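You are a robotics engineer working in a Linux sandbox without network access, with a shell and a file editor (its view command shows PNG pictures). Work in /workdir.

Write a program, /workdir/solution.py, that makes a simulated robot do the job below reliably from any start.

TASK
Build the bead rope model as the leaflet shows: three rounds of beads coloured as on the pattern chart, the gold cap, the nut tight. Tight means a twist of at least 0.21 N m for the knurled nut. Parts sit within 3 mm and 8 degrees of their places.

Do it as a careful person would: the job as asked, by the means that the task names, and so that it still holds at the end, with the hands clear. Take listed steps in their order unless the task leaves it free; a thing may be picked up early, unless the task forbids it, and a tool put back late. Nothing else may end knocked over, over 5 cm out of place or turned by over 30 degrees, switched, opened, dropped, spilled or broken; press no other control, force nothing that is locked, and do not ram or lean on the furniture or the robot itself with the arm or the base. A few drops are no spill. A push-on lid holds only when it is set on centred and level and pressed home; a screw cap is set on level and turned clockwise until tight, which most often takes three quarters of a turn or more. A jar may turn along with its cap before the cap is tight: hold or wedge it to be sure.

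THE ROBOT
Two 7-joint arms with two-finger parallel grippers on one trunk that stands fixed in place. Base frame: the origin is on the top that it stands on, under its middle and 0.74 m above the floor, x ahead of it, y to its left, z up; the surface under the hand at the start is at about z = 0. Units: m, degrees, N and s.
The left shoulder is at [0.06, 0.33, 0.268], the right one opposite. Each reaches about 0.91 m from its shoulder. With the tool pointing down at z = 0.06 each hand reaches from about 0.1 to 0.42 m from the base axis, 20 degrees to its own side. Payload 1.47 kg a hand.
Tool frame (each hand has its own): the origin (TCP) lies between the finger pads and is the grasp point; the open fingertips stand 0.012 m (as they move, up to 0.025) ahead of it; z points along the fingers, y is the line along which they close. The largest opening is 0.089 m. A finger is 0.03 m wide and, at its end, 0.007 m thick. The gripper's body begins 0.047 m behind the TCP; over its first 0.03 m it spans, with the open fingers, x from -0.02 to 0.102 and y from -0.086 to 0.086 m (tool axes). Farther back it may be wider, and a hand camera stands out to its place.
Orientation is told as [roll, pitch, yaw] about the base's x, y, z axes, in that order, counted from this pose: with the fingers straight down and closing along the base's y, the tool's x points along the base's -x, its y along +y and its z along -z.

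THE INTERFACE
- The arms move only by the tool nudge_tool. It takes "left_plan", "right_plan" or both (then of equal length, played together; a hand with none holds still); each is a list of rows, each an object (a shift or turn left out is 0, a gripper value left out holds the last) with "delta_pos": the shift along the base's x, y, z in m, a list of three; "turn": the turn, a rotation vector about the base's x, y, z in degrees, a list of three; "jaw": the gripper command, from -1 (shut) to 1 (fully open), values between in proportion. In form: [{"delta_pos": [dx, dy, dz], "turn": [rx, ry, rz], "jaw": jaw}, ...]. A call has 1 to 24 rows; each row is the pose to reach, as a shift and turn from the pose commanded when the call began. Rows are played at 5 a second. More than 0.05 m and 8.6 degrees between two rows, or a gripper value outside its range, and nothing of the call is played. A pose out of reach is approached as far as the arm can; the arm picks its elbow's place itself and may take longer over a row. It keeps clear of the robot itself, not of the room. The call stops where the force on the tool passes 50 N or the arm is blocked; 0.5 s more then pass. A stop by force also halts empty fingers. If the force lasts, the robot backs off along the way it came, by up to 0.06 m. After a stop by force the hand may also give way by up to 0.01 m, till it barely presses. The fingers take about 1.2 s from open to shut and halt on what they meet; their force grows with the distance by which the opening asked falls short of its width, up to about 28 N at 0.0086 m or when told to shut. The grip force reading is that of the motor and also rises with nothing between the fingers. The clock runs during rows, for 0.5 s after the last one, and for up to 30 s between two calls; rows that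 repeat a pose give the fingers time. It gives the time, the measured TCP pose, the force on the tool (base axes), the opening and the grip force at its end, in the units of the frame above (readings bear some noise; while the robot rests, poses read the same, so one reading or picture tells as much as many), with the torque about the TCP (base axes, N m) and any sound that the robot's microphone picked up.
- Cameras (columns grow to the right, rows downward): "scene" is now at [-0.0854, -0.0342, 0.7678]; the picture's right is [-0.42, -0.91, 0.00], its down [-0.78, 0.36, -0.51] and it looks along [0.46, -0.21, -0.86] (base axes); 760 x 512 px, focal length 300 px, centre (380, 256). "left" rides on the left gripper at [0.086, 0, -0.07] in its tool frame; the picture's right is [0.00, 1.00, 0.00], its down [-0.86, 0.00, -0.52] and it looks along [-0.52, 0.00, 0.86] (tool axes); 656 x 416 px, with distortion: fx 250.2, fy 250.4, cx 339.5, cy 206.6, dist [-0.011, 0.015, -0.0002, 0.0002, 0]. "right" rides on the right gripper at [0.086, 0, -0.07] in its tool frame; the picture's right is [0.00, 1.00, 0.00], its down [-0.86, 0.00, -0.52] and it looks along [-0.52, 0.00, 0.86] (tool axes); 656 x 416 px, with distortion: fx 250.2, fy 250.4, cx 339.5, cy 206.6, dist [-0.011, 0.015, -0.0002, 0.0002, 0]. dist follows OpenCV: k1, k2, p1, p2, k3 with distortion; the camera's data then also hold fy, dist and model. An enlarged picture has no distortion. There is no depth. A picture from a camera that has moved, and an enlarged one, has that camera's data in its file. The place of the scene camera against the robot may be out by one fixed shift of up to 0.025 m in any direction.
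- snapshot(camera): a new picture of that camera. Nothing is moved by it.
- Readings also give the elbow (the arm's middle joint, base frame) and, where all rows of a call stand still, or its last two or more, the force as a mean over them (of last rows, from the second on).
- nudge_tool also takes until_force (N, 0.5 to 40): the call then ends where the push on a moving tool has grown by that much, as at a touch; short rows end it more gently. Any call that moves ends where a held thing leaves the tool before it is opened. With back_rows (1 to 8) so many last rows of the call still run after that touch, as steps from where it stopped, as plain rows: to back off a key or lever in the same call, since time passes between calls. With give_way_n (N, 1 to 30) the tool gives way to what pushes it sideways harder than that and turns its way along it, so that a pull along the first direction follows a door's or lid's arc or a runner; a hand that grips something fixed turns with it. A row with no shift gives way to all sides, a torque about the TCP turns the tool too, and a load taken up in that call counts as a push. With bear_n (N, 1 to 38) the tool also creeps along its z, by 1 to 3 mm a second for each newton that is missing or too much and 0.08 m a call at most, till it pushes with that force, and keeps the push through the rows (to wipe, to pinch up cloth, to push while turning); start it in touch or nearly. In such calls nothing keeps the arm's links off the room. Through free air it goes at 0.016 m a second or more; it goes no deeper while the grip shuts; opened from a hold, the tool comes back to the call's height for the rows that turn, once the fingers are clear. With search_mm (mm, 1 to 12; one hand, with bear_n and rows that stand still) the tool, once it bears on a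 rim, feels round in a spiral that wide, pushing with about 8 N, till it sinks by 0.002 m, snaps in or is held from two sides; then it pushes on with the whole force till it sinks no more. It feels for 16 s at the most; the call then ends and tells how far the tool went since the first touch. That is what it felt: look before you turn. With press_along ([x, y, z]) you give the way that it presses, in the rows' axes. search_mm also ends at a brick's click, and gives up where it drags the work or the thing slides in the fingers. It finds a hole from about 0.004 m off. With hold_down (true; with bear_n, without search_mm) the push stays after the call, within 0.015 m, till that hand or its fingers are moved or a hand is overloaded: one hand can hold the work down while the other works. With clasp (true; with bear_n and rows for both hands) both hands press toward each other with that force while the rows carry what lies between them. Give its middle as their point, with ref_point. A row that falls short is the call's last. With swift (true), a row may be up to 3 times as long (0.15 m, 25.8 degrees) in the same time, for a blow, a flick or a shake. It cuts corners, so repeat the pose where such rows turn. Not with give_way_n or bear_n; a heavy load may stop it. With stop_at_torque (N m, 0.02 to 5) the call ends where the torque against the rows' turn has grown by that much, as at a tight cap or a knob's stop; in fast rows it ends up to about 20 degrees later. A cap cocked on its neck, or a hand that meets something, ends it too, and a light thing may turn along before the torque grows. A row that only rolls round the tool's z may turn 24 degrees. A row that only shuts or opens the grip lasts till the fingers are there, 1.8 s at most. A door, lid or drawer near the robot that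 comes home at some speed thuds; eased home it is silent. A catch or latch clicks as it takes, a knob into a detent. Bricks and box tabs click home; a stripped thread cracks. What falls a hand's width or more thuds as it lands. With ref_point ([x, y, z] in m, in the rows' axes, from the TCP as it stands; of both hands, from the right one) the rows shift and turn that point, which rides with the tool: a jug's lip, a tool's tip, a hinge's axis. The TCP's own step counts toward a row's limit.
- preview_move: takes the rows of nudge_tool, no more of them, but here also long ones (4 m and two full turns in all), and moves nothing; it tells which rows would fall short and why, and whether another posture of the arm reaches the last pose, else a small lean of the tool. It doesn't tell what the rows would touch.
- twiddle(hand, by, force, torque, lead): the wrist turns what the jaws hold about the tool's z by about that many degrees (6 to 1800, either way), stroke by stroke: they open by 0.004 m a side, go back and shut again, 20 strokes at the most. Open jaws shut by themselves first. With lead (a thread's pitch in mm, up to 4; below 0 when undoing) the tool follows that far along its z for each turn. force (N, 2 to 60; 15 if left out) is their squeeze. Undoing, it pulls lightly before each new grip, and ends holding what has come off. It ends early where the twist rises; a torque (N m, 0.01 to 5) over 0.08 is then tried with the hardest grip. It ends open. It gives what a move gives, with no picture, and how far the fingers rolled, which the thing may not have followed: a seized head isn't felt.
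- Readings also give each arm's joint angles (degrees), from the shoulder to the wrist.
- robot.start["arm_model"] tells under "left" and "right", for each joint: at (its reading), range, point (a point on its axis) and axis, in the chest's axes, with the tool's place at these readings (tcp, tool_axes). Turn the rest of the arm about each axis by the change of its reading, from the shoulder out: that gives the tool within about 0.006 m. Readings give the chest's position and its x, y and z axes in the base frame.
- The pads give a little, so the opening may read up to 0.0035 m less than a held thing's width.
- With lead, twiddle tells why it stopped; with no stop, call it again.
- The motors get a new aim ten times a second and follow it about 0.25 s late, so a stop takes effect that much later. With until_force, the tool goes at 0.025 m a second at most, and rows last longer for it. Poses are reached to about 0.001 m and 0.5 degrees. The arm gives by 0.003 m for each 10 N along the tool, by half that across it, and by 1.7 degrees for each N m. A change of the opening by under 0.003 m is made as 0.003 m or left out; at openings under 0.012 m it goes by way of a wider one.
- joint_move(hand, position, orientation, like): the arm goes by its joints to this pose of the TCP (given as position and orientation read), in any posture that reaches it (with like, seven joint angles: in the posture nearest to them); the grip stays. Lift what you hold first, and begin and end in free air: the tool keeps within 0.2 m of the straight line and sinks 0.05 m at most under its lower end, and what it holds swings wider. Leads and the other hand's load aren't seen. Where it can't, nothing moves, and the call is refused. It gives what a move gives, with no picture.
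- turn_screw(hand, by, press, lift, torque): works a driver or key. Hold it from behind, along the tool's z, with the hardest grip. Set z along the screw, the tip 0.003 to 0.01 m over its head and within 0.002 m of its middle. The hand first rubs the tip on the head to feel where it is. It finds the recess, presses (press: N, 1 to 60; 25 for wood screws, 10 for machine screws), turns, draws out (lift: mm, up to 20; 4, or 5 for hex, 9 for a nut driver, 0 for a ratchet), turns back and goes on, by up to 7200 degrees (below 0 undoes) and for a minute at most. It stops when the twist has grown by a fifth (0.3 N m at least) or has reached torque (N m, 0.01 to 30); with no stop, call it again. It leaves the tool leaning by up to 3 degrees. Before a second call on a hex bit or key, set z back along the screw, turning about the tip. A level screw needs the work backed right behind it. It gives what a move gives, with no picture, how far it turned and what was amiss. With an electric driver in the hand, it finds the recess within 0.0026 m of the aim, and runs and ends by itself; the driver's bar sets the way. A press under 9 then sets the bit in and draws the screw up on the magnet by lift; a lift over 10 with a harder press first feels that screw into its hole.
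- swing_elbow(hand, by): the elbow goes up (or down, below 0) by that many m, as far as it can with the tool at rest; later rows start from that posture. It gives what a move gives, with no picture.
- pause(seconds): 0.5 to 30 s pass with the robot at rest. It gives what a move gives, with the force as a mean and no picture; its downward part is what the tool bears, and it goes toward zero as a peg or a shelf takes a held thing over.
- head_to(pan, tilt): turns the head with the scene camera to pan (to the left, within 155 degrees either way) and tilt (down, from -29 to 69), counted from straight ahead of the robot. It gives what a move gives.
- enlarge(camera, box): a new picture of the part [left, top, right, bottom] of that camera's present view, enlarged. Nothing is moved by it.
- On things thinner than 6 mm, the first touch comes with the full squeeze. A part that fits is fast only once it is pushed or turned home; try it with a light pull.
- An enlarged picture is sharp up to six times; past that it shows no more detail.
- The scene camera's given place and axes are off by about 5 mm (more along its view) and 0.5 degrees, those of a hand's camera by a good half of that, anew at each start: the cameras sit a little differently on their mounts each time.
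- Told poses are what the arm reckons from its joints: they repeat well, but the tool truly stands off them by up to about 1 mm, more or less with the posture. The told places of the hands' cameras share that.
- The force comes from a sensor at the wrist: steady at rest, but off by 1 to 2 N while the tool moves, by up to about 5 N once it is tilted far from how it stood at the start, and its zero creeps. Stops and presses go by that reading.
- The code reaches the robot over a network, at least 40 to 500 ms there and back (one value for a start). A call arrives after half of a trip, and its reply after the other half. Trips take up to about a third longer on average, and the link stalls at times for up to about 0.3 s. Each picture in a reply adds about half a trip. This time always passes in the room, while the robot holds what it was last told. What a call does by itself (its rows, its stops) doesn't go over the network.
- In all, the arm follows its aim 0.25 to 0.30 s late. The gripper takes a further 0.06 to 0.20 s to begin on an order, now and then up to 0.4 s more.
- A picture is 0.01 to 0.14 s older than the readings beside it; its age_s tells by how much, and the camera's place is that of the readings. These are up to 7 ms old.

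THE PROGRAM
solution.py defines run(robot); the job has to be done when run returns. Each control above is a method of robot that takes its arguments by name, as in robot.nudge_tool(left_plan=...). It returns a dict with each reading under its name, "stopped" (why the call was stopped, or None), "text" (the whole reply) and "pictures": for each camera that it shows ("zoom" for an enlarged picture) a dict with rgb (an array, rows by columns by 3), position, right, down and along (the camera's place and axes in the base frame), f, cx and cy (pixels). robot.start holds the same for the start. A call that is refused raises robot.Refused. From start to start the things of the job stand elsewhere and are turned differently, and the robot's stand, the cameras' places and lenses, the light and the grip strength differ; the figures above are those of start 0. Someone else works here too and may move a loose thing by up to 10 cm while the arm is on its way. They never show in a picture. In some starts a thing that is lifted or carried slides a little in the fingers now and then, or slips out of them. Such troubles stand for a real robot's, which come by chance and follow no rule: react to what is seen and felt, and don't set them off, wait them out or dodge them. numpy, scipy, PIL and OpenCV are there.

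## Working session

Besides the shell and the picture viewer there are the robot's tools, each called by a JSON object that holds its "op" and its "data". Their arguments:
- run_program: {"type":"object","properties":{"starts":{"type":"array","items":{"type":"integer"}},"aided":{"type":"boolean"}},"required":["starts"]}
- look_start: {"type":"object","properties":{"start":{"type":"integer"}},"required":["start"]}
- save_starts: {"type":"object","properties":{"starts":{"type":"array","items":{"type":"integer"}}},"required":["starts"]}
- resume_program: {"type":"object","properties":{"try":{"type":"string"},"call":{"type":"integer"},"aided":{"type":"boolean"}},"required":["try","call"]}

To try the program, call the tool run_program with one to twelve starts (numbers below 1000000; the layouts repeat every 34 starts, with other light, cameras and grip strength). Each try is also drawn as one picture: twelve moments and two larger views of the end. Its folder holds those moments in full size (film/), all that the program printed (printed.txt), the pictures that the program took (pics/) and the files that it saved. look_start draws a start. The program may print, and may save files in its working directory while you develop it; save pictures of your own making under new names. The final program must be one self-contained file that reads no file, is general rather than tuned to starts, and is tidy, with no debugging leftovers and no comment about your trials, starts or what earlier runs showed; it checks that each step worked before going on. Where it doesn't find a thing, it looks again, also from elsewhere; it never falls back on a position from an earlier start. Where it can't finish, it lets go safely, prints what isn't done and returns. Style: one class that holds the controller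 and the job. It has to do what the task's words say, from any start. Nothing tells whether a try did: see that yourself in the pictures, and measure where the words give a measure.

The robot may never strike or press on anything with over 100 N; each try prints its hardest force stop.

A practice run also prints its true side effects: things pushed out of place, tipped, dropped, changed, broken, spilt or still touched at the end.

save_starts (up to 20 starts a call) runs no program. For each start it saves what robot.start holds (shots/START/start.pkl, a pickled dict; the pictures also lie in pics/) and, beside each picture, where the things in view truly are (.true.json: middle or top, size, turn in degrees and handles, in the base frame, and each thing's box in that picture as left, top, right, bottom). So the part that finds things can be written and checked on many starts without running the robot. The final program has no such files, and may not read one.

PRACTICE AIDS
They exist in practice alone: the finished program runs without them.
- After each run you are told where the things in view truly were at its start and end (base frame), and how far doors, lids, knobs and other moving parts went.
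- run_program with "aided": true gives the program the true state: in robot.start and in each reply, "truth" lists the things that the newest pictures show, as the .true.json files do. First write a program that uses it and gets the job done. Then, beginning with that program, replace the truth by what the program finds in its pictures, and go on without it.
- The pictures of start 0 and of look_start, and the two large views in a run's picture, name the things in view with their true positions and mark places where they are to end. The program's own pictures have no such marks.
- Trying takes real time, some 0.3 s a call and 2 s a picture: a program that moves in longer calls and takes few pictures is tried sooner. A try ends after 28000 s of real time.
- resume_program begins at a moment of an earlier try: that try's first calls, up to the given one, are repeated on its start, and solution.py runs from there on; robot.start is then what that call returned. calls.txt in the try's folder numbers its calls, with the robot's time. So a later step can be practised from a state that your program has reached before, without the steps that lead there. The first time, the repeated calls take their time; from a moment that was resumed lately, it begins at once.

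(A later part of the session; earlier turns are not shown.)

View /workdir/v/a.png

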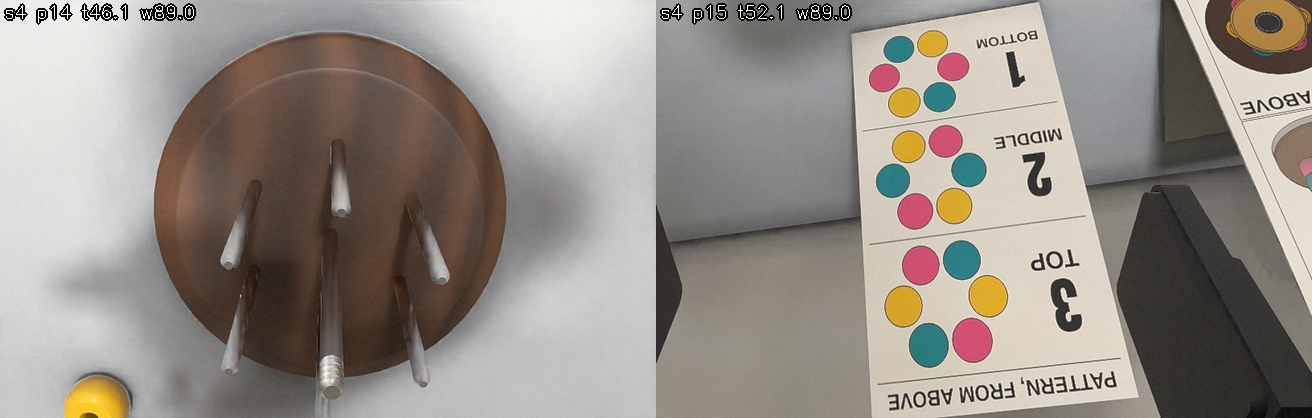

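{"op": "run_program", "data": {"starts": [1,2,5,6,7,9,10], "aided": true}}

```text
start 1: the program ran to its end; ended at 1210 s after 881 calls; force stops 0; side effects: none; picture: runs/020_start1/film.png
truly, at the start (base frame, m): pin stand middle [0.428, -0.128, 0.068], turned -47.0 degrees; pink model bead middle [0.346, -0.518, 0.011], turned 155.0 degrees; yellow model bead middle [0.61, -0.285, 0.011], turned -57.0 degrees; teal model bead middle [0.515, -0.369, 0.011], turned -50.0 degrees; pink model bead middle [0.131, -0.204, 0.011], turned -134.0 degrees; yellow model bead middle [0.297, 0.055, 0.011], turned 169.0 degrees; teal model bead middle [0.552, -0.335, 0.011], turned 162.0 degrees; teal model bead middle [0.342, -0.226, 0.011], turned -140.0 degrees; pink model bead middle [0.67, -0.486, 0.011], turned 1.0 degrees; yellow model bead middle [0.262, -0.348, 0.011], turned 21.0 degrees; teal model bead middle [0.277, -0.251, 0.011], turned -119.0 degrees; pink model bead middle [0.46, -0.317, 0.011], turned 5.0 degrees; yellow model bead middle [0.37, -0.461, 0.011], turned -176.0 degrees; yellow model bead middle [0.507, -0.524, 0.011], turned 31.0 degrees; teal model bead middle [0.382, 0.02, 0.011], turned -167.0 degrees; pink model bead middle [0.539, -0.166, 0.011], turned 167.0 degrees
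truly, at the end (base frame, m): pin stand middle [0.428, -0.128, 0.068], turned -47.0 degrees; pink model bead middle [0.396, -0.135, 0.059], turned -148.0 degrees; yellow model bead middle [0.419, -0.159, 0.059], turned -40.0 degrees; teal model bead middle [0.395, -0.136, 0.081], turned -24.0 degrees; pink model bead middle [0.417, -0.16, 0.081], turned -24.0 degrees; yellow model bead middle [0.396, -0.136, 0.037], turned 146.0 degrees; teal model bead middle [0.406, -0.104, 0.059], turned -149.0 degrees; teal model bead middle [0.418, -0.16, 0.037], turned -130.0 degrees; pink model bead middle [0.437, -0.097, 0.081], turned 58.0 degrees; yellow model bead middle [0.404, -0.104, 0.081], turned -127.0 degrees; teal model bead middle [0.45, -0.152, 0.059], turned -98.0 degrees; pink model bead middle [0.406, -0.104, 0.037], turned 50.0 degrees; yellow model bead middle [0.438, -0.097, 0.059], turned -110.0 degrees; yellow model bead middle [0.45, -0.151, 0.081], turned 140.0 degrees; teal model bead middle [0.437, -0.096, 0.037], turned -163.0 degrees; pink model bead middle [0.45, -0.152, 0.037], turned -162.0 degrees
0 fit_stand [427.4, -128.3, -43.9]
 994.1 c819 p170 seen_at (True, 'nut', 0.67, [-0.2, 0.3, 0.1], [0.5, 0.2])
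 994.1 c819 p170 confirm (True, [3, 3, 3, 3, 3, 3])
 998.1 c824 p171 fit_stand [427.4, -128.4, -44.2]
1008.3 c832 p171 grip_nut ([-0.4, 0.1, 148.5], [0.6, 0.5, -0.3], [-0.09, 0.09, 0.01], [-0.1, 1.9, -0.1], 0.0291, 475)
1074.4 REPLY twiddle None None | right_position: [0.4277, -0.1277, 0.1456] / right_wrist_force: [0.4, 0.6, -0.3] / right_mean force: [0.6, 0.66, -0.35] / right_gripper_width: 0.0442 / fingers rolled: 1050.0 / strokes: 7
1079.0 c838 p172 fit_stand [427.3, -128.0, -43.6]
1079.0 c838 p172 seen_at (True, 'nut', 0.81, [-0.3, -0.8, -0.4], [0.0, -0.6])
1079.0 c838 p172 confirm (True, [3, 3, 3, 3, 3, 3])
1086.5 c843 p173 fit_stand [427.4, -128.4, -42.9]
1097.0 c851 p173 grip_nut ([-0.4, 0.0, 148.5], [0.6, 0.4, -0.3], [-0.06, 0.1, 0.01], [-0.7, 2.7, -0.1], 0.0288, 637)
1171.3 REPLY twiddle the twist at the wrist rose to the torque asked for None | right_position: [0.4275, -0.128, 0.1461] / right_wrist_force: [0.8, 0.2, -0.3] / right_mean force: [0.88, 0.16, -0.18] / right_gripper_width: 0.0442 / fingers rolled: 1000.0 / strokes: 8 / stopped: the twist at the wrist rose to the torque asked for
1174.8 c856 p174 fit_stand [427.6, -128.0, -42.9]
1174.8 c856 p174 seen_at (True, 'nut', 0.83, [0.2, -0.1, 0.2], [-0.4, -0.2])
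1174.8 c856 p174 confirm (True, [3, 3, 3, 3, 3, 3])
1184.2 c862 p175 fit_stand [427.2, -128.0, -43.0]
1191.5 c867 p175 grip_nut ([-0.2, 0.1, 149.0], [0.9, 0.1, 0.0], [-0.02, 0.14, 0.01], [0.9, 0.6, 0.1], 0.0294, 755)
1193.1 c868 p175 turn_nut (0.15, [-0.1, 0.5, 149.0], 300.4, [-2.4, -2.3, 8.3], 0.0294, 757)
1194.8 c869 p175 turn_nut (0.24, [-0.1, 0.7, 148.8], 275.6, [-1.3, 0.0, 7.6], 0.0294, 759)
1196.4 c870 p175 turn_nut (0.21, [0.2, 0.9, 148.1], 250.7, [-1.4, -0.6, 8.0], 0.0294, 762)
1198.2 c871 p175 turn_nut (0.39, [0.3, 0.3, 147.5], 226.1, [-2.8, -1.0, 9.8], 0.0288, 766)
1199.8 c872 p175 turn_nut (0.3, [0.7, 0.7, 147.0], 200.8, [0.9, -1.1, 7.8], 0.0294, 769)
1201.5 c873 p175 turn_nut (0.34, [0.3, 0.0, 145.0], 176.1, [-1.0, 1.2, 6.2], 0.0288, 773)
1205.7 c877 p176 fit_stand [427.2, -128.0, -42.6]
1205.7 c877 p176 seen_at (True, 'nut', 0.89, [0.5, 0.3, 0.4], [-0.2, 0.4])
1205.7 c877 p176 confirm (True, [3, 3, 3, 3, 3, 3])
1208.3 c880 p177 recover (0, [427.2, -128.0, -42.6])
The bead rope model is built and its nut is tight.
1209.8 END 777 s real, calls 881 [3, 3, 3, 3, 3, 3] True True True [15.0, 24.0, 21.0, 39.0, 30.0, 34.0]

start 2: the program ran to its end; ended at 1581 s after 925 calls; force stops 0; side effects: none; picture: runs/020_start2/film.png
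truly, at the start (base frame, m): pin stand middle [0.474, -0.219, 0.068], turned -45.0 degrees; pink model bead middle [0.488, -0.517, 0.011], turned -121.0 degrees; yellow model bead middle [0.388, -0.323, 0.011], turned -57.0 degrees; teal model bead middle [0.419, -0.438, 0.011], turned -37.0 degrees; pink model bead middle [0.393, -0.015, 0.011], turned -81.0 degrees; yellow model bead middle [0.281, -0.3, 0.011], turned 170.0 degrees; teal model bead middle [0.544, -0.319, 0.011], turned -128.0 degrees; teal model bead middle [0.546, -0.531, 0.011], turned 61.0 degrees; pink model bead middle [0.594, -0.176, 0.011], turned -72.0 degrees; yellow model bead middle [0.203, -0.046, 0.011], turned 107.0 degrees; teal model bead middle [0.312, -0.158, 0.011], turned 137.0 degrees; pink model bead middle [0.434, -0.061, 0.011], turned 76.0 degrees; yellow model bead middle [0.584, -0.352, 0.011], turned 162.0 degrees; yellow model bead middle [0.633, -0.28, 0.011], turned 97.0 degrees; teal model bead middle [0.566, -0.266, 0.011], turned 140.0 degrees; pink model bead middle [0.552, -0.444, 0.011], turned -151.0 degrees
truly, at the end (base frame, m): pin stand middle [0.474, -0.219, 0.068], turned -45.0 degrees; pink model bead middle [0.483, -0.188, 0.081], turned -38.0 degrees; yellow model bead middle [0.442, -0.228, 0.037], turned -26.0 degrees; teal model bead middle [0.465, -0.251, 0.037], turned 1.0 degrees; pink model bead middle [0.442, -0.228, 0.059], turned -116.0 degrees; yellow model bead middle [0.451, -0.196, 0.081], turned 153.0 degrees; teal model bead middle [0.497, -0.242, 0.059], turned -115.0 degrees; teal model bead middle [0.506, -0.211, 0.081], turned 73.0 degrees; pink model bead middle [0.496, -0.242, 0.037], turned -25.0 degrees; teal model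 bead middle [0.483, -0.188, 0.037], turned 120.0 degrees; pink model bead middle [0.451, -0.196, 0.037], turned 77.0 degrees; yellow model bead middle [0.482, -0.188, 0.059], turned 177.0 degrees; yellow model bead middle [0.506, -0.211, 0.037], turned 127.0 degrees; teal model bead middle [0.442, -0.227, 0.081], turned 55.0 degrees; pink model bead middle [0.505, -0.21, 0.059], turned -90.0 degrees; yellow model bead middle [0.466, -0.251, 0.059], turned 150.0 degrees
[473.9, -219.7, -44.0]
1343.5 c862 p185 seen_at (False, 'nut', 0.6, [-0.3, 0.6, 0.5], [0.2, -0.3])
1343.5 c862 p185 seen_at (False, 'nut', 0.32, [-0.3, 0.6, 0.5], [0.6, -0.1])
1351.1 c868 p187 fit_stand [473.6, -219.4, -43.1]
1351.1 c868 p187 seen_at (True, 'nut', 0.8, [0.3, 0.6, 0.4], [1.0, -0.5])
1351.1 c868 p187 confirm (True, [3, 3, 3, 3, 3, 3])
1359.9 c873 p188 fit_stand [474.0, -219.5, -41.8]
1369.3 c878 p188 grip_nut ([0.3, 0.2, 149.1], [-1.2, 0.0, -0.1], [0.01, -0.19, 0.0], [0.0, 0.9, 0.0], 0.0296, 630)
1437.0 REPLY twiddle None None | right_position: [0.4738, -0.2192, 0.1464] / right_wrist_force: [-1.0, 0.2, 0.2] / right_mean force: [-1.16, 0.08, 0.11] / right_gripper_width: 0.0448 / fingers rolled: 1050.0 / strokes: 7
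1441.5 c883 p189 fit_stand [473.8, -219.1, -41.4]
1441.5 c883 p189 seen_at (True, 'nut', 0.67, [-0.4, -0.4, -0.2], [0.6, -0.5])
1441.5 c883 p189 confirm (True, [3, 3, 3, 3, 3, 3])
1450.7 c888 p190 fit_stand [473.9, -219.4, -39.9]
1461.0 c894 p190 grip_nut ([-0.3, 0.2, 150.2], [-1.7, 0.1, 0.2], [-0.01, -0.25, -0.01], [-1.4, -0.2, 0.4], 0.0296, 801)
1533.9 REPLY twiddle the twist at the wrist rose to the torque asked for None | right_position: [0.4734, -0.2189, 0.1475] / right_wrist_force: [-1.4, -0.1, 0.1] / right_mean force: [-1.4, 0.06, 0.06] / right_gripper_width: 0.0448 / fingers rolled: 1000.0 / strokes: 8 / stopped: the twist at the wrist rose to the torque asked for
1538.3 c899 p191 fit_stand [474.0, -219.5, -40.4]
1538.3 c899 p191 seen_at (True, 'nut', 0.8, [-0.2, 0.2, 0.3], [-0.1, -0.4])
1538.3 c899 p191 confirm (True, [3, 3, 3, 3, 3, 3])
1549.5 c905 p192 fit_stand [473.6, -219.1, -39.1]
1562.2 c913 p192 grip_nut ([0.3, -0.2, 148.2], [-1.4, 0.0, 0.1], [0.01, -0.2, 0.0], [0.1, -0.7, 0.0], 0.0288, 913)
1564.1 c914 p192 turn_nut (0.17, [0.4, -0.1, 148.2], 300.3, [-5.0, -1.9, 8.5], 0.0288, 916)
1566.0 c915 p192 turn_nut (0.28, [0.4, -0.2, 148.1], 275.9, [-4.0, -0.2, 8.0], 0.0288, 919)
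1568.0 c916 p192 turn_nut (0.4, [0.4, -0.2, 148.1], 251.2, [-1.3, -0.9, 6.5], 0.0288, 922)
1569.9 c917 p192 turn_nut (0.6, [0.4, 0.0, 147.9], 226.4, [-4.4, -1.2, 7.3], 0.0292, 925)
1574.9 c921 p193 fit_stand [474.0, -219.4, -37.6]
1574.9 c921 p193 seen_at (True, 'nut', 0.83, [0.1, 0.1, 0.7], [0.0, -0.5])
1574.9 c921 p193 confirm (True, [3, 3, 3, 3, 3, 3])
1578.4 c924 p194 recover (0, [474.0, -219.4, -37.6])
The bead rope model is built and its nut is tight.
1580.6 END 929 s real, calls 925 [3, 3, 3, 3, 3, 3] True True True [17.0, 28.0, 40.0, 60.0]

start 5: the program ran to its end; ended at 1237 s after 737 calls; force stops 0; side effects: none; picture: runs/020_start5/film.png
truly, at the start (base frame, m): pin stand middle [0.488, -0.264, 0.068], turned -62.0 degrees; pink model bead middle [0.46, -0.496, 0.011], turned 138.0 degrees; yellow model bead middle [0.673, -0.536, 0.011], turned 163.0 degrees; teal model bead middle [0.655, -0.301, 0.011], turned -53.0 degrees; pink model bead middle [0.419, -0.127, 0.011], turned 28.0 degrees; yellow model bead middle [0.296, -0.218, 0.011], turned 141.0 degrees; teal model bead middle [0.55, -0.398, 0.011], turned 14.0 degrees; teal model bead middle [0.602, -0.482, 0.011], turned 51.0 degrees; pink model bead middle [0.385, -0.363, 0.011], turned 89.0 degrees; yellow model bead middle [0.148, 0.085, 0.011], turned 7.0 degrees; teal model bead middle [0.259, 0.096, 0.011], turned 135.0 degrees; pink model bead middle [0.309, -0.424, 0.011], turned -103.0 degrees; yellow model bead middle [0.522, -0.471, 0.011], turned -80.0 degrees; yellow model bead middle [0.608, -0.35, 0.011], turned 65.0 degrees; teal model bead middle [0.303, -0.297, 0.011], turned 55.0 degrees; pink model bead middle [0.338, -0.102, 0.011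], turned -63.0 degrees
truly, at the end (base frame, m): pin stand middle [0.488, -0.264, 0.068], turned -62.0 degrees; pink model bead middle [0.505, -0.236, 0.081], turned -178.0 degrees; yellow model bead middle [0.503, -0.293, 0.081], turned -91.0 degrees; teal model bead middle [0.471, -0.291, 0.037], turned -23.0 degrees; pink model bead middle [0.472, -0.234, 0.037], turned 6.0 degrees; yellow model bead middle [0.505, -0.237, 0.059], turned 141.0 degrees; teal model bead middle [0.505, -0.236, 0.037], turned 42.0 degrees; teal model bead middle [0.456, -0.263, 0.081], turned 83.0 degrees; pink model bead middle [0.503, -0.293, 0.037], turned 126.0 degrees; yellow model bead middle [0.472, -0.235, 0.081], turned 79.0 degrees; teal model bead middle [0.521, -0.265, 0.081], turned 74.0 degrees; pink model bead middle [0.521, -0.266, 0.059], turned -61.0 degrees; yellow model bead middle [0.521, -0.265, 0.037], turned -22.0 degrees; yellow model bead middle [0.455, -0.263, 0.037], turned 104.0 degrees; pink model bead middle [0.455, -0.263, 0.059], turned -72.0 degrees; yellow model bead middle [0.471, -0.292, 0.059], turned -160.0 degrees
per_width: 0.0295
1004.6 c673 p134 lower (None, [124.0, 132.0], [0.6, -0.3, 0.4])
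1009.1 c674 p134 turn_nut (0.02, [-0.2, -0.0, 159.7], 180.3, [-1.4, -0.9, 7.7], 0.0295, 440)
1014.1 c678 p135 fit_stand [487.6, -263.9, -61.1]
1014.1 c678 p135 seen_at (True, 'nut', 0.77, [0.5, 0.2, 0.2], [0.2, 0.2])
1014.1 c678 p135 confirm (True, [3, 3, 3, 3, 3, 3])
1019.6 c683 p136 fit_stand [488.0, -264.2, -61.3]
1028.7 c688 p136 grip_nut ([0.0, 0.3, 149.6], [-0.1, -0.4, 0.1], [0.03, -0.04, 0.01], [-0.1, 1.9, 0.6], 0.0295, 451)
1093.1 REPLY twiddle None None | right_position: [0.4878, -0.264, 0.1454] / right_wrist_force: [-0.3, -0.3, 0.1] / right_mean force: [-0.1, -0.07, 0.1] / right_gripper_width: 0.0444 / fingers rolled: 1050.0 / strokes: 7
1097.3 c693 p137 fit_stand [487.7, -263.9, -60.4]
1097.3 c693 p137 seen_at (True, 'nut', 0.75, [-0.8, -0.8, -0.2], [0.5, -1.0])
1097.3 c693 p137 confirm (True, [3, 3, 3, 3, 3, 3])
1106.2 c698 p138 fit_stand [487.8, -264.0, -60.8]
1118.5 c706 p138 grip_nut ([0.0, 0.1, 148.4], [0.1, -0.2, 0.2], [0.01, -0.01, 0.01], [0.0, -0.1, 0.7], 0.0295, 588)
1191.0 REPLY twiddle the twist at the wrist rose to the torque asked for None | right_position: [0.4879, -0.264, 0.1452] / right_wrist_force: [-0.1, -0.3, 0.2] / right_mean force: [0.08, -0.34, 0.19] / right_gripper_width: 0.0444 / fingers rolled: 999.0 / strokes: 8 / stopped: the twist at the wrist rose to the torque asked for
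1195.3 c711 p139 fit_stand [487.7, -264.0, -60.8]
1195.3 c711 p139 seen_at (True, 'nut', 0.9, [0.5, -0.0, -0.0], [-0.1, 0.7])
1195.3 c711 p139 confirm (True, [3, 3, 3, 3, 3, 3])
1206.2 c717 p140 fit_stand [487.9, -263.8, -60.5]
1218.5 c725 p140 grip_nut ([-0.7, 0.2, 149.7], [-0.4, -0.5, 0.3], [0.06, -0.09, 0.0], [-0.2, -0.2, 0.3], 0.0288, 707)
1220.4 c726 p140 turn_nut (0.15, [-0.5, 0.5, 149.6], 300.1, [-3.8, -1.1, 7.9], 0.0288, 709)
1222.3 c727 p140 turn_nut (0.26, [-0.0, 0.7, 149.4], 275.4, [-4.0, -1.0, 7.8], 0.0288, 712)
1224.2 c728 p140 turn_nut (0.35, [0.4, 0.8, 149.4], 250.7, [-3.9, -1.8, 8.0], 0.0288, 715)
1226.1 c729 p140 turn_nut (0.47, [0.5, 0.7, 149.3], 225.9, [-3.7, -1.0, 9.1], 0.0293, 718)
1231.3 c733 p141 fit_stand [487.8, -264.1, -61.0]
1231.3 c733 p141 seen_at (True, 'nut', 0.83, [0.5, 0.7, 0.3], [-0.2, -0.1])
1231.3 c733 p141 confirm (True, [3, 3, 3, 3, 3, 3])
1235.0 c736 p142 recover (0, [487.8, -264.1, -61.0])
The bead rope model is built and its nut is tight.
1237.1 END 723 s real, calls 737 [3, 3, 3, 3, 3, 3] True True True [15.0, 26.0, 35.0, 47.0]

start 6: the program ran to its end; ended at 1104 s after 832 calls; force stops 0; side effects: none; picture: runs/020_start6/film.png
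truly, at the start (base frame, m): pin stand middle [0.457, -0.196, 0.068], turned 137.0 degrees; pink model bead middle [0.382, -0.462, 0.011], turned 142.0 degrees; yellow model bead middle [0.563, -0.28, 0.011], turned 28.0 degrees; teal model bead middle [0.52, -0.342, 0.011], turned -92.0 degrees; pink model bead middle [0.243, -0.051, 0.011], turned 49.0 degrees; yellow model bead middle [0.291, -0.102, 0.011], turned -86.0 degrees; teal model bead middle [0.733, -0.421, 0.011], turned 26.0 degrees; teal model bead middle [0.596, -0.449, 0.011], turned -137.0 degrees; pink model bead middle [0.638, -0.331, 0.011], turned 161.0 degrees; yellow model bead middle [0.325, -0.175, 0.011], turned -134.0 degrees; teal model bead middle [0.256, -0.145, 0.011], turned -122.0 degrees; pink model bead middle [0.105, -0.11, 0.011], turned -119.0 degrees; yellow model bead middle [0.422, -0.344, 0.011], turned 107.0 degrees; yellow model bead middle [0.516, -0.454, 0.011], turned -117.0 degrees; teal model bead middle [0.602, -0.241, 0.011], turned 166.0 degrees; pink model bead middle [0.691, -0.47, 0.011], turned 52.0 degrees
truly, at the end (base frame, m): pin stand middle [0.457, -0.196, 0.068], turned 137.0 degrees; pink model bead middle [0.487, -0.186, 0.059], turned -113.0 degrees; yellow model bead middle [0.425, -0.205, 0.037], turned 43.0 degrees; teal model bead middle [0.463, -0.164, 0.037], turned -67.0 degrees; pink model bead middle [0.425, -0.205, 0.059], turned 6.0 degrees; yellow model bead middle [0.449, -0.227, 0.059], turned -79.0 degrees; teal model bead middle [0.488, -0.185, 0.081], turned 46.0 degrees; teal model bead middle [0.45, -0.227, 0.037], turned -58.0 degrees; pink model bead middle [0.432, -0.173, 0.037], turned -169.0 degrees; yellow model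 bead middle [0.488, -0.186, 0.037], turned -142.0 degrees; teal model bead middle [0.424, -0.206, 0.081], turned -146.0 degrees; yellow model bead middle [0.464, -0.163, 0.059], turned 145.0 degrees; yellow model bead middle [0.481, -0.217, 0.081], turned -67.0 degrees; teal model bead middle [0.48, -0.218, 0.059], turned 158.0 degrees; pink model bead middle [0.464, -0.163, 0.081], turned 100.0 degrees; yellow model bead middle [0.432, -0.173, 0.081], turned -66.0 degrees
_stand [456.6, -195.6, -37.9]
 897.3 c771 p153 seen_at (True, 'nut', 0.78, [0.1, -0.1, 0.2], [0.5, -0.0])
 897.3 c771 p153 confirm (True, [3, 3, 3, 3, 3, 3])
 900.9 c776 p154 fit_stand [457.0, -195.7, -37.8]
 907.8 c781 p154 grip_nut ([0.0, -0.0, 148.9], [0.4, -0.2, -0.4], [0.03, 0.08, -0.01], [0.7, -0.6, -0.3], 0.0289, 464)
 971.9 REPLY twiddle None None | right_position: [0.4568, -0.1958, 0.1471] / right_wrist_force: [0.3, -0.1, -0.5] / right_mean force: [0.2, -0.08, -0.64] / right_gripper_width: 0.044 / fingers rolled: 1050.0 / strokes: 7
 975.2 c786 p155 fit_stand [456.9, -195.9, -36.5]
 975.2 c786 p155 seen_at (True, 'nut', 0.86, [-0.5, -0.8, -0.3], [0.1, -0.4])
 975.2 c786 p155 confirm (True, [3, 3, 3, 3, 3, 3])
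 982.4 c791 p156 fit_stand [456.5, -195.9, -35.6]
 992.2 c799 p156 grip_nut ([0.1, 0.0, 148.7], [0.3, -0.1, -0.7], [0.0, 0.06, -0.03], [0.6, -1.6, -0.4], 0.0289, 639)
1064.8 REPLY twiddle the twist at the wrist rose to the torque asked for None | right_position: [0.4568, -0.1958, 0.1466] / right_wrist_force: [0.0, 0.2, -0.6] / right_mean force: [0.06, 0.15, -0.54] / right_gripper_width: 0.044 / fingers rolled: 1000.0 / strokes: 8 / stopped: the twist at the wrist rose to the torque asked for
1068.1 c804 p157 fit_stand [457.0, -195.9, -35.0]
1068.1 c804 p157 seen_at (True, 'nut', 0.86, [0.0, -0.0, 0.5], [0.3, 0.6])
1068.1 c804 p157 confirm (True, [3, 3, 3, 3, 3, 3])
1077.3 c810 p158 fit_stand [456.6, -196.0, -33.8]
1086.4 c818 p158 grip_nut ([-0.4, 0.5, 148.8], [0.1, 0.2, -0.7], [-0.03, 0.02, -0.04], [0.1, 0.4, -0.5], 0.0296, 773)
1088.0 c819 p158 turn_nut (0.15, [-0.3, 0.7, 148.7], 300.5, [-4.3, -1.7, 7.9], 0.0296, 775)
1089.6 c820 p158 turn_nut (0.25, [-0.1, 0.9, 148.7], 275.6, [-4.1, -1.4, 7.5], 0.0296, 777)
1091.2 c821 p158 turn_nut (0.27, [0.2, -0.0, 148.1], 251.0, [-3.3, -1.5, 6.5], 0.0296, 779)
1092.8 c822 p158 turn_nut (0.41, [0.1, 0.2, 146.7], 226.1, [-0.3, 0.0, 5.8], 0.0289, 782)
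1094.3 c823 p158 turn_nut (0.25, [1.2, 1.0, 145.8], 200.9, [0.7, 1.5, 5.0], 0.0296, 784)
1095.9 c824 p158 turn_nut (0.32, [1.7, 0.7, 143.8], 176.1, [-0.2, 0.5, 6.4], 0.0296, 786)
1100.0 c828 p159 fit_stand [457.0, -195.7, -34.0]
1100.0 c828 p159 seen_at (True, 'nut', 0.72, [0.3, 0.1, 0.6], [-0.3, 0.2])
1100.0 c828 p159 confirm (True, [3, 3, 3, 3, 3, 3])
1102.5 c831 p160 recover (0, [457.0, -195.7, -34.0])
The bead rope model is built and its nut is tight.
1104.0 END 790 s real, calls 832 [3, 3, 3, 3, 3, 3] True True True [15.0, 25.0, 27.0, 41.0, 25.0, 32.0]

start 7: the program ran to its end; ended at 1106 s after 957 calls; force stops 0; side effects: none; picture: runs/020_start7/film.png
truly, at the start (base frame, m): pin stand middle [0.459, -0.252, 0.068], turned -46.0 degrees; pink model bead middle [0.442, -0.48, 0.011], turned -101.0 degrees; yellow model bead middle [0.69, -0.467, 0.011], turned -159.0 degrees; teal model bead middle [0.557, -0.414, 0.011], turned 154.0 degrees; pink model bead middle [0.53, -0.174, 0.011], turned -41.0 degrees; yellow model bead middle [0.244, 0.093, 0.011], turned 116.0 degrees; teal model bead middle [0.651, -0.396, 0.011], turned -69.0 degrees; teal model bead middle [0.491, -0.403, 0.011], turned 73.0 degrees; pink model bead middle [0.592, -0.202, 0.011], turned 81.0 degrees; yellow model bead middle [0.273, 0.031, 0.011], turned 110.0 degrees; teal model bead middle [0.374, -0.189, 0.011], turned -60.0 degrees; pink model bead middle [0.222, -0.295, 0.011], turned 112.0 degrees; yellow model bead middle [0.287, -0.225, 0.011], turned 108.0 degrees; yellow model bead middle [0.53, -0.346, 0.011], turned -51.0 degrees; teal model bead middle [0.356, -0.354, 0.011], turned -127.0 degrees; pink model bead middle [0.579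, -0.299, 0.011], turned 108.0 degrees
truly, at the end (base frame, m): pin stand middle [0.459, -0.252, 0.068], turned -46.0 degrees; pink model bead middle [0.468, -0.221, 0.081], turned -52.0 degrees; yellow model bead middle [0.45, -0.283, 0.059], turned -117.0 degrees; teal model bead middle [0.481, -0.276, 0.059], turned -166.0 degrees; pink model bead middle [0.491, -0.244, 0.059], turned -41.0 degrees; yellow model bead middle [0.525, -0.385, 0.011], turned -74.0 degrees; teal model bead middle [0.49, -0.244, 0.081], turned -44.0 degrees; teal model bead middle [0.468, -0.22, 0.037], turned 90.0 degrees; pink model bead middle [0.436, -0.228, 0.037], turned 92.0 degrees; yellow model bead middle [0.482, -0.276, 0.081], turned 26.0 degrees; teal model bead middle [0.436, -0.227, 0.059], turned -70.0 degrees; pink model bead middle [0.222, -0.295, 0.011], turned 112.0 degrees; yellow model bead middle [0.427, -0.26, 0.037], turned 107.0 degrees; yellow model bead middle [0.491, -0.245, 0.037], turned -19.0 degrees; teal model bead middle [0.45, -0.283, 0.037], turned -69.0 degrees; pink model bead middle [0.481, -0.276, 0.037], turned 125.0 degrees
nd): the force on the tool changed by as much as was asked; the  None | right_position: [0.4314, -0.2286, 0.1275] / right_wrist_force: [0.0, -0.3, 0.4] / right_gripper_width: 0.0268
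1029.4 c893 p164 lower (3, [94.0, 101.9], [0.0, -0.3, 0.4])
1034.2 c899 p165 fit_held [0.76, [-4.3, -0.0, 15.2], [-1.0, -0.2], 'true', [-3.8, -0.7, 15.8], 1]
1034.2 c899 p165 fit_stand [458.7, -252.0, -37.8]
1041.4 c904 p166 fit_held [0.78, [-3.6, -0.1, 14.6], [-1.2, 0.1], 'true', [-3.7, -0.3, 15.6], 1]
1041.4 c904 p166 fit_stand [459.0, -252.6, -38.4]
1046.8 REPLY nudge_tool stopped in row 4 (right hand): the force on the tool changed by as much as was asked; the  None | right_position: [0.43, -0.2295, 0.1288] / right_wrist_force: [-0.8, -1.2, -0.5] / right_gripper_width: 0.0268
1046.8 c909 p166 lower (3, [95.0, 103.3], [-0.8, -1.2, -0.5])
1051.6 c915 p167 fit_held [0.74, [-4.3, 0.0, 15.1], [-1.0, -0.2], 'true', [-3.7, 0.2, 16.0], 1]
1051.6 c915 p167 fit_stand [458.4, -252.2, -38.2]
1061.8 c923 p168 fit_held [0.77, [-3.8, -0.0, 14.7], [-1.2, 0.2], 'true', [-3.9, -0.6, 15.8], 1]
1061.8 c923 p168 fit_stand [459.3, -252.0, -38.1]
1068.7 REPLY nudge_tool stopped in row 4 (right hand): the force on the tool changed by as much as was asked; the  None | right_position: [0.43, -0.229, 0.1289] / right_wrist_force: [-1.0, -1.4, -0.7] / right_gripper_width: 0.0268
1068.7 c928 p168 lower (3, [94.0, 103.3], [-1.0, -1.4, -0.7])
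1073.6 c934 p169 fit_held [0.73, [-5.1, 0.1, 15.7], [-0.7, -0.3], 'true', [-4.4, -0.1, 16.2], 1]
1073.6 c934 p169 fit_stand [458.9, -252.1, -38.0]
1083.7 c942 p170 fit_held [0.79, [-3.7, -0.0, 14.7], [-1.3, 0.1], 'true', [-3.5, -0.1, 16.2], 1]
1083.7 c942 p170 fit_stand [459.2, -252.2, -37.8]
1089.3 REPLY nudge_tool stopped in row 4 (right hand): the force on the tool changed by as much as was asked; the  None | right_position: [0.4304, -0.2294, 0.1286] / right_wrist_force: [-1.3, -1.4, -0.3] / right_gripper_width: 0.0268
1089.3 c946 p170 lower (3, [94.0, 103.0], [-1.3, -1.4, -0.3])
1091.5 c949 p171 recover (3, [459.2, -252.2, -37.8])
1101.9 REPLY nudge_tool stopped in row 12 (right hand): the force on the tool changed by as much as was asked; the None | right_position: [0.5309, -0.3861, 0.0255] / right_wrist_force: [-1.4, -1.6, 0.2] / right_gripper_width: 0.0265
1104.3 c956 p171 put_down (4, [459.2, -252.2, -37.8])
Not done: round 3 of the beads, the gold cap, the nut on the rod, the nut tight
1106.1 END 586 s real, calls 957 [3, 3, 3, 2, 3, 2] False False False []

start 9: the program ran to its end; ended at 1035 s after 763 calls; force stops 0; side effects: none; picture: runs/020_start9/film.png
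truly, at the start (base frame, m): pin stand middle [0.474, -0.219, 0.068], turned -45.0 degrees; pink model bead middle [0.561, -0.328, 0.011], turned -49.0 degrees; yellow model bead middle [0.338, -0.259, 0.011], turned 21.0 degrees; teal model bead middle [0.541, -0.64, 0.011], turned -15.0 degrees; pink model bead middle [0.121, -0.112, 0.011], turned -1.0 degrees; yellow model bead middle [0.341, -0.391, 0.011], turned 11.0 degrees; teal model bead middle [0.629, -0.409, 0.011], turned -138.0 degrees; teal model bead middle [0.591, -0.182, 0.011], turned 132.0 degrees; pink model bead middle [0.492, -0.606, 0.011], turned -66.0 degrees; yellow model bead middle [0.213, -0.213, 0.011], turned 71.0 degrees; teal model bead middle [0.396, -0.311, 0.011], turned 5.0 degrees; pink model bead middle [0.328, -0.194, 0.011], turned 53.0 degrees; yellow model bead middle [0.738, -0.438, 0.011], turned -113.0 degrees; yellow model bead middle [0.526, -0.413, 0.011], turned -77.0 degrees; teal model bead middle [0.182, -0.093, 0.011], turned 83.0 degrees; pink model bead middle [0.516, -0.477, 0.011], turned -121.0 degrees
truly, at the end (base frame, m): pin stand middle [0.474, -0.219, 0.068], turned -45.0 degrees; pink model bead middle [0.451, -0.197, 0.037], turned -17.0 degrees; yellow model bead middle [0.441, -0.228, 0.037], turned 0.0 degrees; teal model bead middle [0.506, -0.211, 0.081], turned -6.0 degrees; pink model bead middle [0.482, -0.188, 0.081], turned -27.0 degrees; teal model bead middle [0.497, -0.242, 0.059], turned -97.0 degrees; teal model bead middle [0.465, -0.251, 0.037], turned 137.0 degrees; yellow model bead middle [0.45, -0.196, 0.081], turned -127.0 degrees; teal model bead middle [0.482, -0.186, 0.037], turned 12.0 degrees; pink model bead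 middle [0.497, -0.242, 0.037], turned 50.0 degrees; yellow model bead middle [0.497, -0.243, 0.081], turned -50.0 degrees; yellow model bead middle [0.482, -0.188, 0.059], turned -46.0 degrees; teal model bead middle [0.442, -0.229, 0.081], turned 33.0 degrees; pink model bead middle [0.442, -0.227, 0.059], turned -76.0 degrees; yellow model bead middle [0.506, -0.211, 0.037], turned -103.0 degrees; teal model bead middle [0.451, -0.197, 0.059], turned 74.0 degrees
73.5, -219.4, -46.8]
 823.4 c702 p135 seen_at (True, 'nut', 0.78, [0.2, 0.2, -0.0], [1.2, -1.0])
 823.4 c702 p135 confirm (True, [3, 3, 3, 3, 3, 3])
 827.0 c707 p136 fit_stand [473.6, -219.6, -46.2]
 837.3 c715 p136 grip_nut ([0.2, 0.4, 148.7], [-1.1, 0.2, -0.4], [-0.02, -0.17, 0.0], [-1.3, 1.5, -0.2], 0.0288, 433)
 904.6 REPLY twiddle None None | right_position: [0.4733, -0.2194, 0.1458] / right_wrist_force: [-0.8, 0.2, -0.5] / right_mean force: [-1.02, 0.24, -0.47] / right_gripper_width: 0.044 / fingers rolled: 1050.0 / strokes: 7
 907.9 c720 p137 fit_stand [473.6, -219.1, -46.5]
 907.9 c720 p137 seen_at (True, 'nut', 0.89, [-0.6, -0.7, -0.6], [-0.1, -0.3])
 907.9 c720 p137 confirm (True, [3, 3, 3, 3, 3, 3])
 915.1 c725 p138 fit_stand [473.7, -219.2, -45.5]
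 922.2 c730 p138 grip_nut ([0.1, 0.1, 148.9], [-1.0, 0.2, -0.3], [-0.02, -0.16, 0.01], [-0.6, -0.3, -0.2], 0.0288, 560)
 995.4 REPLY twiddle the twist at the wrist rose to the torque asked for None | right_position: [0.4733, -0.2192, 0.1451] / right_wrist_force: [-1.0, -0.1, -0.2] / right_mean force: [-1.05, -0.11, -0.18] / right_gripper_width: 0.044 / fingers rolled: 1000.0 / strokes: 8 / stopped: the twist at the wrist rose to the torque asked for
 998.6 c735 p139 fit_stand [473.5, -219.3, -45.7]
 998.6 c735 p139 seen_at (True, 'nut', 0.83, [0.4, 0.1, 0.2], [0.0, 0.5])
 998.6 c735 p139 confirm (True, [3, 3, 3, 3, 3, 3])
1007.4 c741 p140 fit_stand [473.4, -219.1, -45.2]
1017.4 c749 p140 grip_nut ([-0.3, 0.0, 148.9], [-0.9, 0.0, 0.0], [0.01, -0.15, -0.01], [-2.2, -2.3, 0.7], 0.0295, 685)
1019.0 c750 p140 turn_nut (0.18, [-0.2, 0.2, 148.8], 300.5, [-5.3, -2.0, 7.8], 0.0295, 688)
1020.6 c751 p140 turn_nut (0.2, [-0.0, 0.4, 148.3], 275.5, [-3.1, -2.5, 6.6], 0.0295, 690)
1022.2 c752 p140 turn_nut (0.35, [0.2, 0.3, 147.6], 250.6, [-3.6, -2.9, 7.2], 0.0288, 692)
1023.8 c753 p140 turn_nut (0.49, [0.4, 0.4, 147.3], 226.0, [-3.6, -1.6, 8.4], 0.0293, 695)
1025.5 c754 p140 turn_nut (0.18, [0.5, 0.4, 146.0], 200.6, [-1.8, 0.2, 5.9], 0.0295, 698)
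1027.1 c755 p140 turn_nut (0.31, [0.5, 0.2, 144.3], 175.8, [0.4, -0.2, 4.2], 0.0295, 700)
1031.2 c759 p141 fit_stand [473.5, -218.9, -44.1]
1031.2 c759 p141 seen_at (True, 'nut', 0.83, [0.7, 0.2, 0.7], [-0.3, -0.3])
1031.2 c759 p141 confirm (True, [3, 3, 3, 3, 3, 3])
1033.7 c762 p142 recover (0, [473.5, -218.9, -44.1])
The bead rope model is built and its nut is tight.
1035.1 END 704 s real, calls 763 [3, 3, 3, 3, 3, 3] True True True [18.0, 20.0, 35.0, 49.0, 18.0, 31.0]

start 10: the program ran to its end; ended at 1281 s after 925 calls; force stops 0; side effects: none; picture: runs/020_start10/film.png
truly, at the start (base frame, m): pin stand middle [0.388, -0.226, 0.068], turned -44.0 degrees; pink model bead middle [0.514, -0.651, 0.011], turned 92.0 degrees; yellow model bead middle [0.552, -0.225, 0.011], turned 70.0 degrees; teal model bead middle [0.772, -0.509, 0.011], turned 159.0 degrees; pink model bead middle [0.307, -0.008, 0.011], turned -21.0 degrees; yellow model bead middle [0.429, -0.077, 0.011], turned 117.0 degrees; teal model bead middle [0.429, -0.439, 0.011], turned -166.0 degrees; teal model bead middle [0.529, -0.477, 0.011], turned -124.0 degrees; pink model bead middle [0.454, -0.36, 0.011], turned 37.0 degrees; yellow model bead middle [0.173, -0.365, 0.011], turned 163.0 degrees; teal model bead middle [0.197, -0.059, 0.011], turned 82.0 degrees; pink model bead middle [0.3, -0.37, 0.011], turned -86.0 degrees; yellow model bead middle [0.541, -0.582, 0.011], turned -169.0 degrees; yellow model bead middle [0.287, -0.303, 0.011], turned -17.0 degrees; teal model bead middle [0.234, 0.038, 0.011], turned -85.0 degrees; pink model bead middle [0.373, -0.606, 0.011], turned -85.0 degrees
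truly, at the end (base frame, m): pin stand middle [0.388, -0.226, 0.068], turned -44.0 degrees; pink model bead middle [0.38, -0.259, 0.081], turned 161.0 degrees; yellow model bead middle [0.419, -0.216, 0.037], turned 119.0 degrees; teal model bead middle [0.356, -0.236, 0.081], turned -170.0 degrees; pink model bead middle [0.419, -0.217, 0.059], turned -85.0 degrees; yellow model bead middle [0.38, -0.258, 0.059], turned 130.0 degrees; teal model bead middle [0.396, -0.194, 0.037], turned -122.0 degrees; teal model bead middle [0.364, -0.203, 0.059], turned -69.0 degrees; pink model bead middle [0.412, -0.249, 0.037], turned 64.0 degrees; yellow model bead middle [0.364, -0.203, 0.081], turned 113.0 degrees; teal model bead middle [0.38, -0.258, 0.037], turned 53.0 degrees; pink model bead middle [0.364, -0.203, 0.037], turned -37.0 degrees; yellow model bead middle [0.396, -0.193, 0.059], turned -105.0 degrees; yellow model bead middle [0.357, -0.235, 0.037], turned -9.0 degrees; pink model bead middle [0.396, -0.194, 0.081], turned -3.0 degrees; pink model bead middle [0.356, -0.236, 0.059], turned 85.0 degrees
6, -40.0])
1257.8 c900 p172 right_posture ('LEFT', [-105.6, -115.2, 41.8, 133.5, 75.5, 143.6, 175.3])
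1258.7 REPLY nudge_tool None None | right_position: [0.3838, -0.2409, 0.2099] / right_wrist_force: [-0.8, 0.9, -0.2] / right_gripper_width: 0.0889 / right hand out of reach, approached as far as the arm can: row 1 (row 1: joint 2, 7 at its end (1 is at the shoulder); short by 0.002 m and 7.0 degrees)
Trying again: the arm fell short
1260.9 c904 p173 recover (0, [388.1, -226.6, -40.0])
1262.3 c905 p173 right_posture ('LEFT', [-106.3, -115.6, 41.2, 133.3, 75.6, 144.3, 175.5])
1263.3 REPLY nudge_tool None None | right_position: [0.3833, -0.2417, 0.2103] / right_wrist_force: [-0.7, 0.9, -0.1] / right_gripper_width: 0.0889 / right hand out of reach, approached as far as the arm can: row 1 (row 1: joint 2, 7 at its end (1 is at the shoulder); short by 0.002 m and 7.0 degrees)
Trying again: the arm fell short
1265.6 c909 p174 recover (0, [388.1, -226.6, -40.0])
1267.0 c910 p174 right_posture ('LEFT', [-106.3, -115.6, 41.2, 133.1, 75.2, 144.2, 175.3])
1268.0 REPLY nudge_tool None None | right_position: [0.3828, -0.2424, 0.2111] / right_wrist_force: [-0.7, 0.6, -0.1] / right_gripper_width: 0.0889 / right hand out of reach, approached as far as the arm can: row 1 (row 1: joint 2, 7 at its end (1 is at the shoulder); short by 0.002 m and 7.0 degrees)
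Trying again: the arm fell short
1270.2 c914 p175 recover (0, [388.1, -226.6, -40.0])
1271.6 c915 p175 right_posture ('LEFT', [-106.4, -115.4, 41.1, 133.4, 75.2, 144.2, 175.6])
1272.5 REPLY nudge_tool None None | right_position: [0.3831, -0.2437, 0.2121] / right_wrist_force: [-0.8, 0.7, 0.0] / right_gripper_width: 0.0889 / right hand out of reach, approached as far as the arm can: row 1 (row 1: joint 2, 7 at its end (1 is at the shoulder); short by 0.003 m and 8.0 degrees)
Trying again: the arm fell short
1274.7 c919 p176 recover (0, [388.1, -226.6, -40.0])
1276.1 c920 p176 right_posture ('LEFT', [-107.0, -115.2, 41.0, 133.0, 74.9, 144.5, 175.5])
1277.1 REPLY nudge_tool None None | right_position: [0.3831, -0.2435, 0.2122] / right_wrist_force: [-0.8, 0.8, -0.2] / right_gripper_width: 0.0889 / right hand out of reach, approached as far as the arm can: row 1 (row 1: joint 2, 7 at its end (1 is at the shoulder); short by 0.002 m and 8.0 degrees)
Trying again: the arm fell short
1279.3 c924 p177 recover (0, [388.1, -226.6, -40.0])
Not done: the nut tight
1281.1 END 661 s real, calls 925 [3, 3, 3, 3, 3, 3] True True False []
```

```bash
cd /workdir; grep -E "fit_stand|lower|calibrate|survey|Trying|measure" runs/020_start7/printed.txt | awk '{printf "%s %s %s %s %s %s %s\n",$3,$4,$5,$6,$7,$8,$9}' | cut -c1-60 | sed -n '1,200p' | tr '\n' ';' | sed 's/fit_stand //g' | fold -w 230 | head -30
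```

```text
p8 [463.1, -250.3, 13.8]  ;p10 [460.6, -256.3, 13.8]  ;p12 [454.7, -254.0, 13.5]  ;p14 [457.1, -248.0, 13.6]  ;p14 calibrate ([-3.0, 1.3, -3.1], [0.4, -0.2,;p15 survey (['pytpyt', 'tpytpy', 'ytpytp'], array([ 0.4589,;p19 [458.7, -
252.1, -45.6]  ;p20 [458.6, -251.7, -45.6]  ;p20 lower (0, [82.0, 81.6], [-0.2, -0.3,;p21 [458.8, -251.7, -46.1]  ;p25 [459.1, -252.2, -46.3]  ;p26 [458.8, -252.4, -46.4]  ;p26 lower (2, [82.0, 82.3], [-0.4, -0.4,;p27 [458.9, -252
.5, -46.3]  ;p31 [459.1, -251.9, -46.0]  ;p32 [459.2, -252.0, -45.8]  ;p32 lower (4, [88.0, 87.7], [-0.4, -0.3,;p33 [459.0, -252.0, -46.1]  ;p37 [458.6, -252.2, -46.2]  ;p38 [458.4, -252.4, -46.2]  ;p38 lower (1, [82.0, 81.9], [-0
.5, -0.5,;p39 [458.7, -251.9, -46.0]  ;p43 [459.0, -252.3, -46.1]  ;p44 [459.1, -252.2, -46.4]  ;p44 lower (3, [82.0, 81.8], [-0.5, -0.1,;p45 [459.0, -252.4, -46.2]  ;a part slipped out of the fingers;p51 [459.0, -252.1, -46.3]  ;
p53 [459.0, -252.3, -46.1]  ;p53 measure_stand (15, [459.0, -252.3, -46.1]) ;p57 [458.9, -252.1, -46.1]  ;p58 [459.0, -251.8, -46.0]  ;p58 lower (5, [82.0, 98.7], [-0.3, 0.3,;p59 [458.9, -252.2, -46.0]  ;p60 [459.0, -252.3, -46.3]
  ;p60 lower (5, [82.0, 81.8], [0.0, -0.1,;p61 [459.0, -251.9, -46.1]  ;p65 [458.7, -252.1, -46.1]  ;p66 [458.7, -251.9, -46.1]  ;p66 lower (0, [82.0, 81.2], [-0.1, -0.3,;p67 [458.6, -252.1, -46.1]  ;p71 [458.9, -252.1, -46.5]  ;p
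72 [458.9, -252.5, -46.2]  ;p72 lower (2, [82.0, 81.9], [-0.3, -0.1,;p73 [459.0, -252.2, -46.1]  ;p77 [458.8, -252.1, -46.0]  ;p78 [459.2, -251.9, -45.9]  ;p78 lower (4, [88.0, 87.4], [0.0, -0.5,;p79 [459.1, -251.9, -46.2]  ;p81 [
459.0, -252.1, -46.2]  ;p83 [458.9, -251.7, -46.1]  ;p87 [458.8, -252.0, -46.1]  ;p88 [458.4, -252.3, -45.9]  ;p88 lower (1, [82.0, 82.7], [0.0, -0.7,;p89 [458.8, -252.0, -46.2]  ;p91 [459.1, -252.1, -46.2]  ;p95 [459.2, -252.5, -
46.2]  ;p96 [459.1, -252.2, -46.3]  ;p96 lower (3, [82.0, 82.6], [-0.4, -0.2,;p97 [458.9, -251.8, -46.3]  ;p99 [459.0, -252.2, -46.2]  ;p103 [459.0, -252.0, -46.2]  ;p104 [458.9, -251.9, -46.0]  ;p104 lower (5, [88.0, 88.4], [-0.6
, -1.8,;p105 [459.1, -252.0, -46.3]  ;p107 [458.8, -252.0, -46.2]  ;p111 [458.5, -252.1, -46.3]  ;p112 [458.6, -251.6, -46.2]  ;p112 lower (0, [82.0, 82.1], [1.6, -2.9,;p113 [458.9, -252.1, -46.2]  ;p115 [458.8, -252.0, -46.3]  ;p
119 [459.0, -252.4, -46.2]  ;p120 [458.8, -252.5, -46.5]  ;p120 lower (2, [82.0, 81.8], [-0.4, -1.2,;p121 [458.9, -252.1, -46.0]  ;p123 [458.7, -252.2, -46.2]  ;p127 [458.9, -252.0, -46.2]  ;p128 [459.4, -252.0, -44.5]  ;p128 lowe
r (4, [89.0, 89.9], [-1.0, -1.3,;p129 [458.8, -252.0, -46.2]  ;p133 [458.7, -252.2, -46.1]  ;p134 [458.6, -252.4, -46.0]  ;p134 lower (1, [92.0, 91.5], [-0.4, -1.3,;p135 [458.9, -252.2, -45.8]  ;p139 [459.2, -252.1, -46.3]  ;p140 
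[459.0, -252.5, -42.0]  ;p140 lower (3, [93.0, 99.2], [0.1, 0.5,;p141 [459.0, -252.3, -37.3]  ;p142 [459.1, -252.4, -37.2]  ;p142 lower (3, [93.0, 103.4], [-0.8, -1.6,;p143 [459.0, -252.5, -37.6]  ;p144 [459.1, -252.3, -37.6]  ;p1
44 lower (3, [94.0, 103.0], [-0.4, -1.8,;p145 [458.9, -252.1, -37.6]  ;p146 [458.9, -252.4, -37.8]  ;p146 lower (3, [94.0, 102.9], [-1.1, -1.6,;p147 [459.0, -252.3, -37.6]  ;p148 [459.1, -252.5, -38.1]  ;p148 lower (3, [94.0, 103.
0], [-0.8, -1.6,;p149 [459.2, -252.4, -38.0]  ;p150 [459.1, -252.0, -37.1]  ;p150 lower (3, [95.0, 103.2], [-0.9, -1.6,;p151 [458.7, -252.3, -37.3]  ;p152 [458.8, -252.3, -37.3]  ;p152 lower (3, [94.0, 103.3], [-0.9, -1.2,;p153 [4
58.9, -252.2, -37.5]  ;p154 [459.2, -252.4, -34.4]  ;p154 lower (3, [95.0, 103.4], [-0.9, -1.7,;p155 [458.8, -252.1, -37.4]  ;p156 [458.9, -252.5, -34.9]  ;p156 lower (3, [95.0, 103.4], [-1.0, -1.6,;p157 [459.0, -252.2, -38.1]  ;p
158 [459.0, -252.1, -37.8]  ;p158 lower (3, [94.0, 103.1], [-0.6, -0.8,;p159 [458.9, -252.4, -37.9]  ;p160 [458.9, -252.3, -37.7]  ;p160 lower (3, [94.0, 103.2], [-0.5, -1.8,;p161 [459.1, -252.2, -37.5]  ;p162 [459.0, -252.6, -38.
1]  ;p162 lower (3, [94.0, 102.9], [-1.0, -1.8,;p163 [458.8, -252.0, -38.1]  ;p164 [458.9, -252.2, -37.9]  ;p164 lower (3, [94.0, 101.9], [0.0, -0.3,;p165 [458.7, -252.0, -37.8]  ;p166 [459.0, -252.6, -38.4]  ;p166 lower (3, [95.0
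, 103.3], [-0.8, -1.2,;p167 [458.4, -252.2, -38.2]  ;p168 [459.3, -252.0, -38.1]  ;p168 lower (3, [94.0, 103.3], [-1.0, -1.4,;p169 [458.9, -252.1, -38.0]  ;p170 [459.2, -252.2, -37.8]  ;p170 lower (3, [94.0, 103.0], [-1.3, -1.4,;
```

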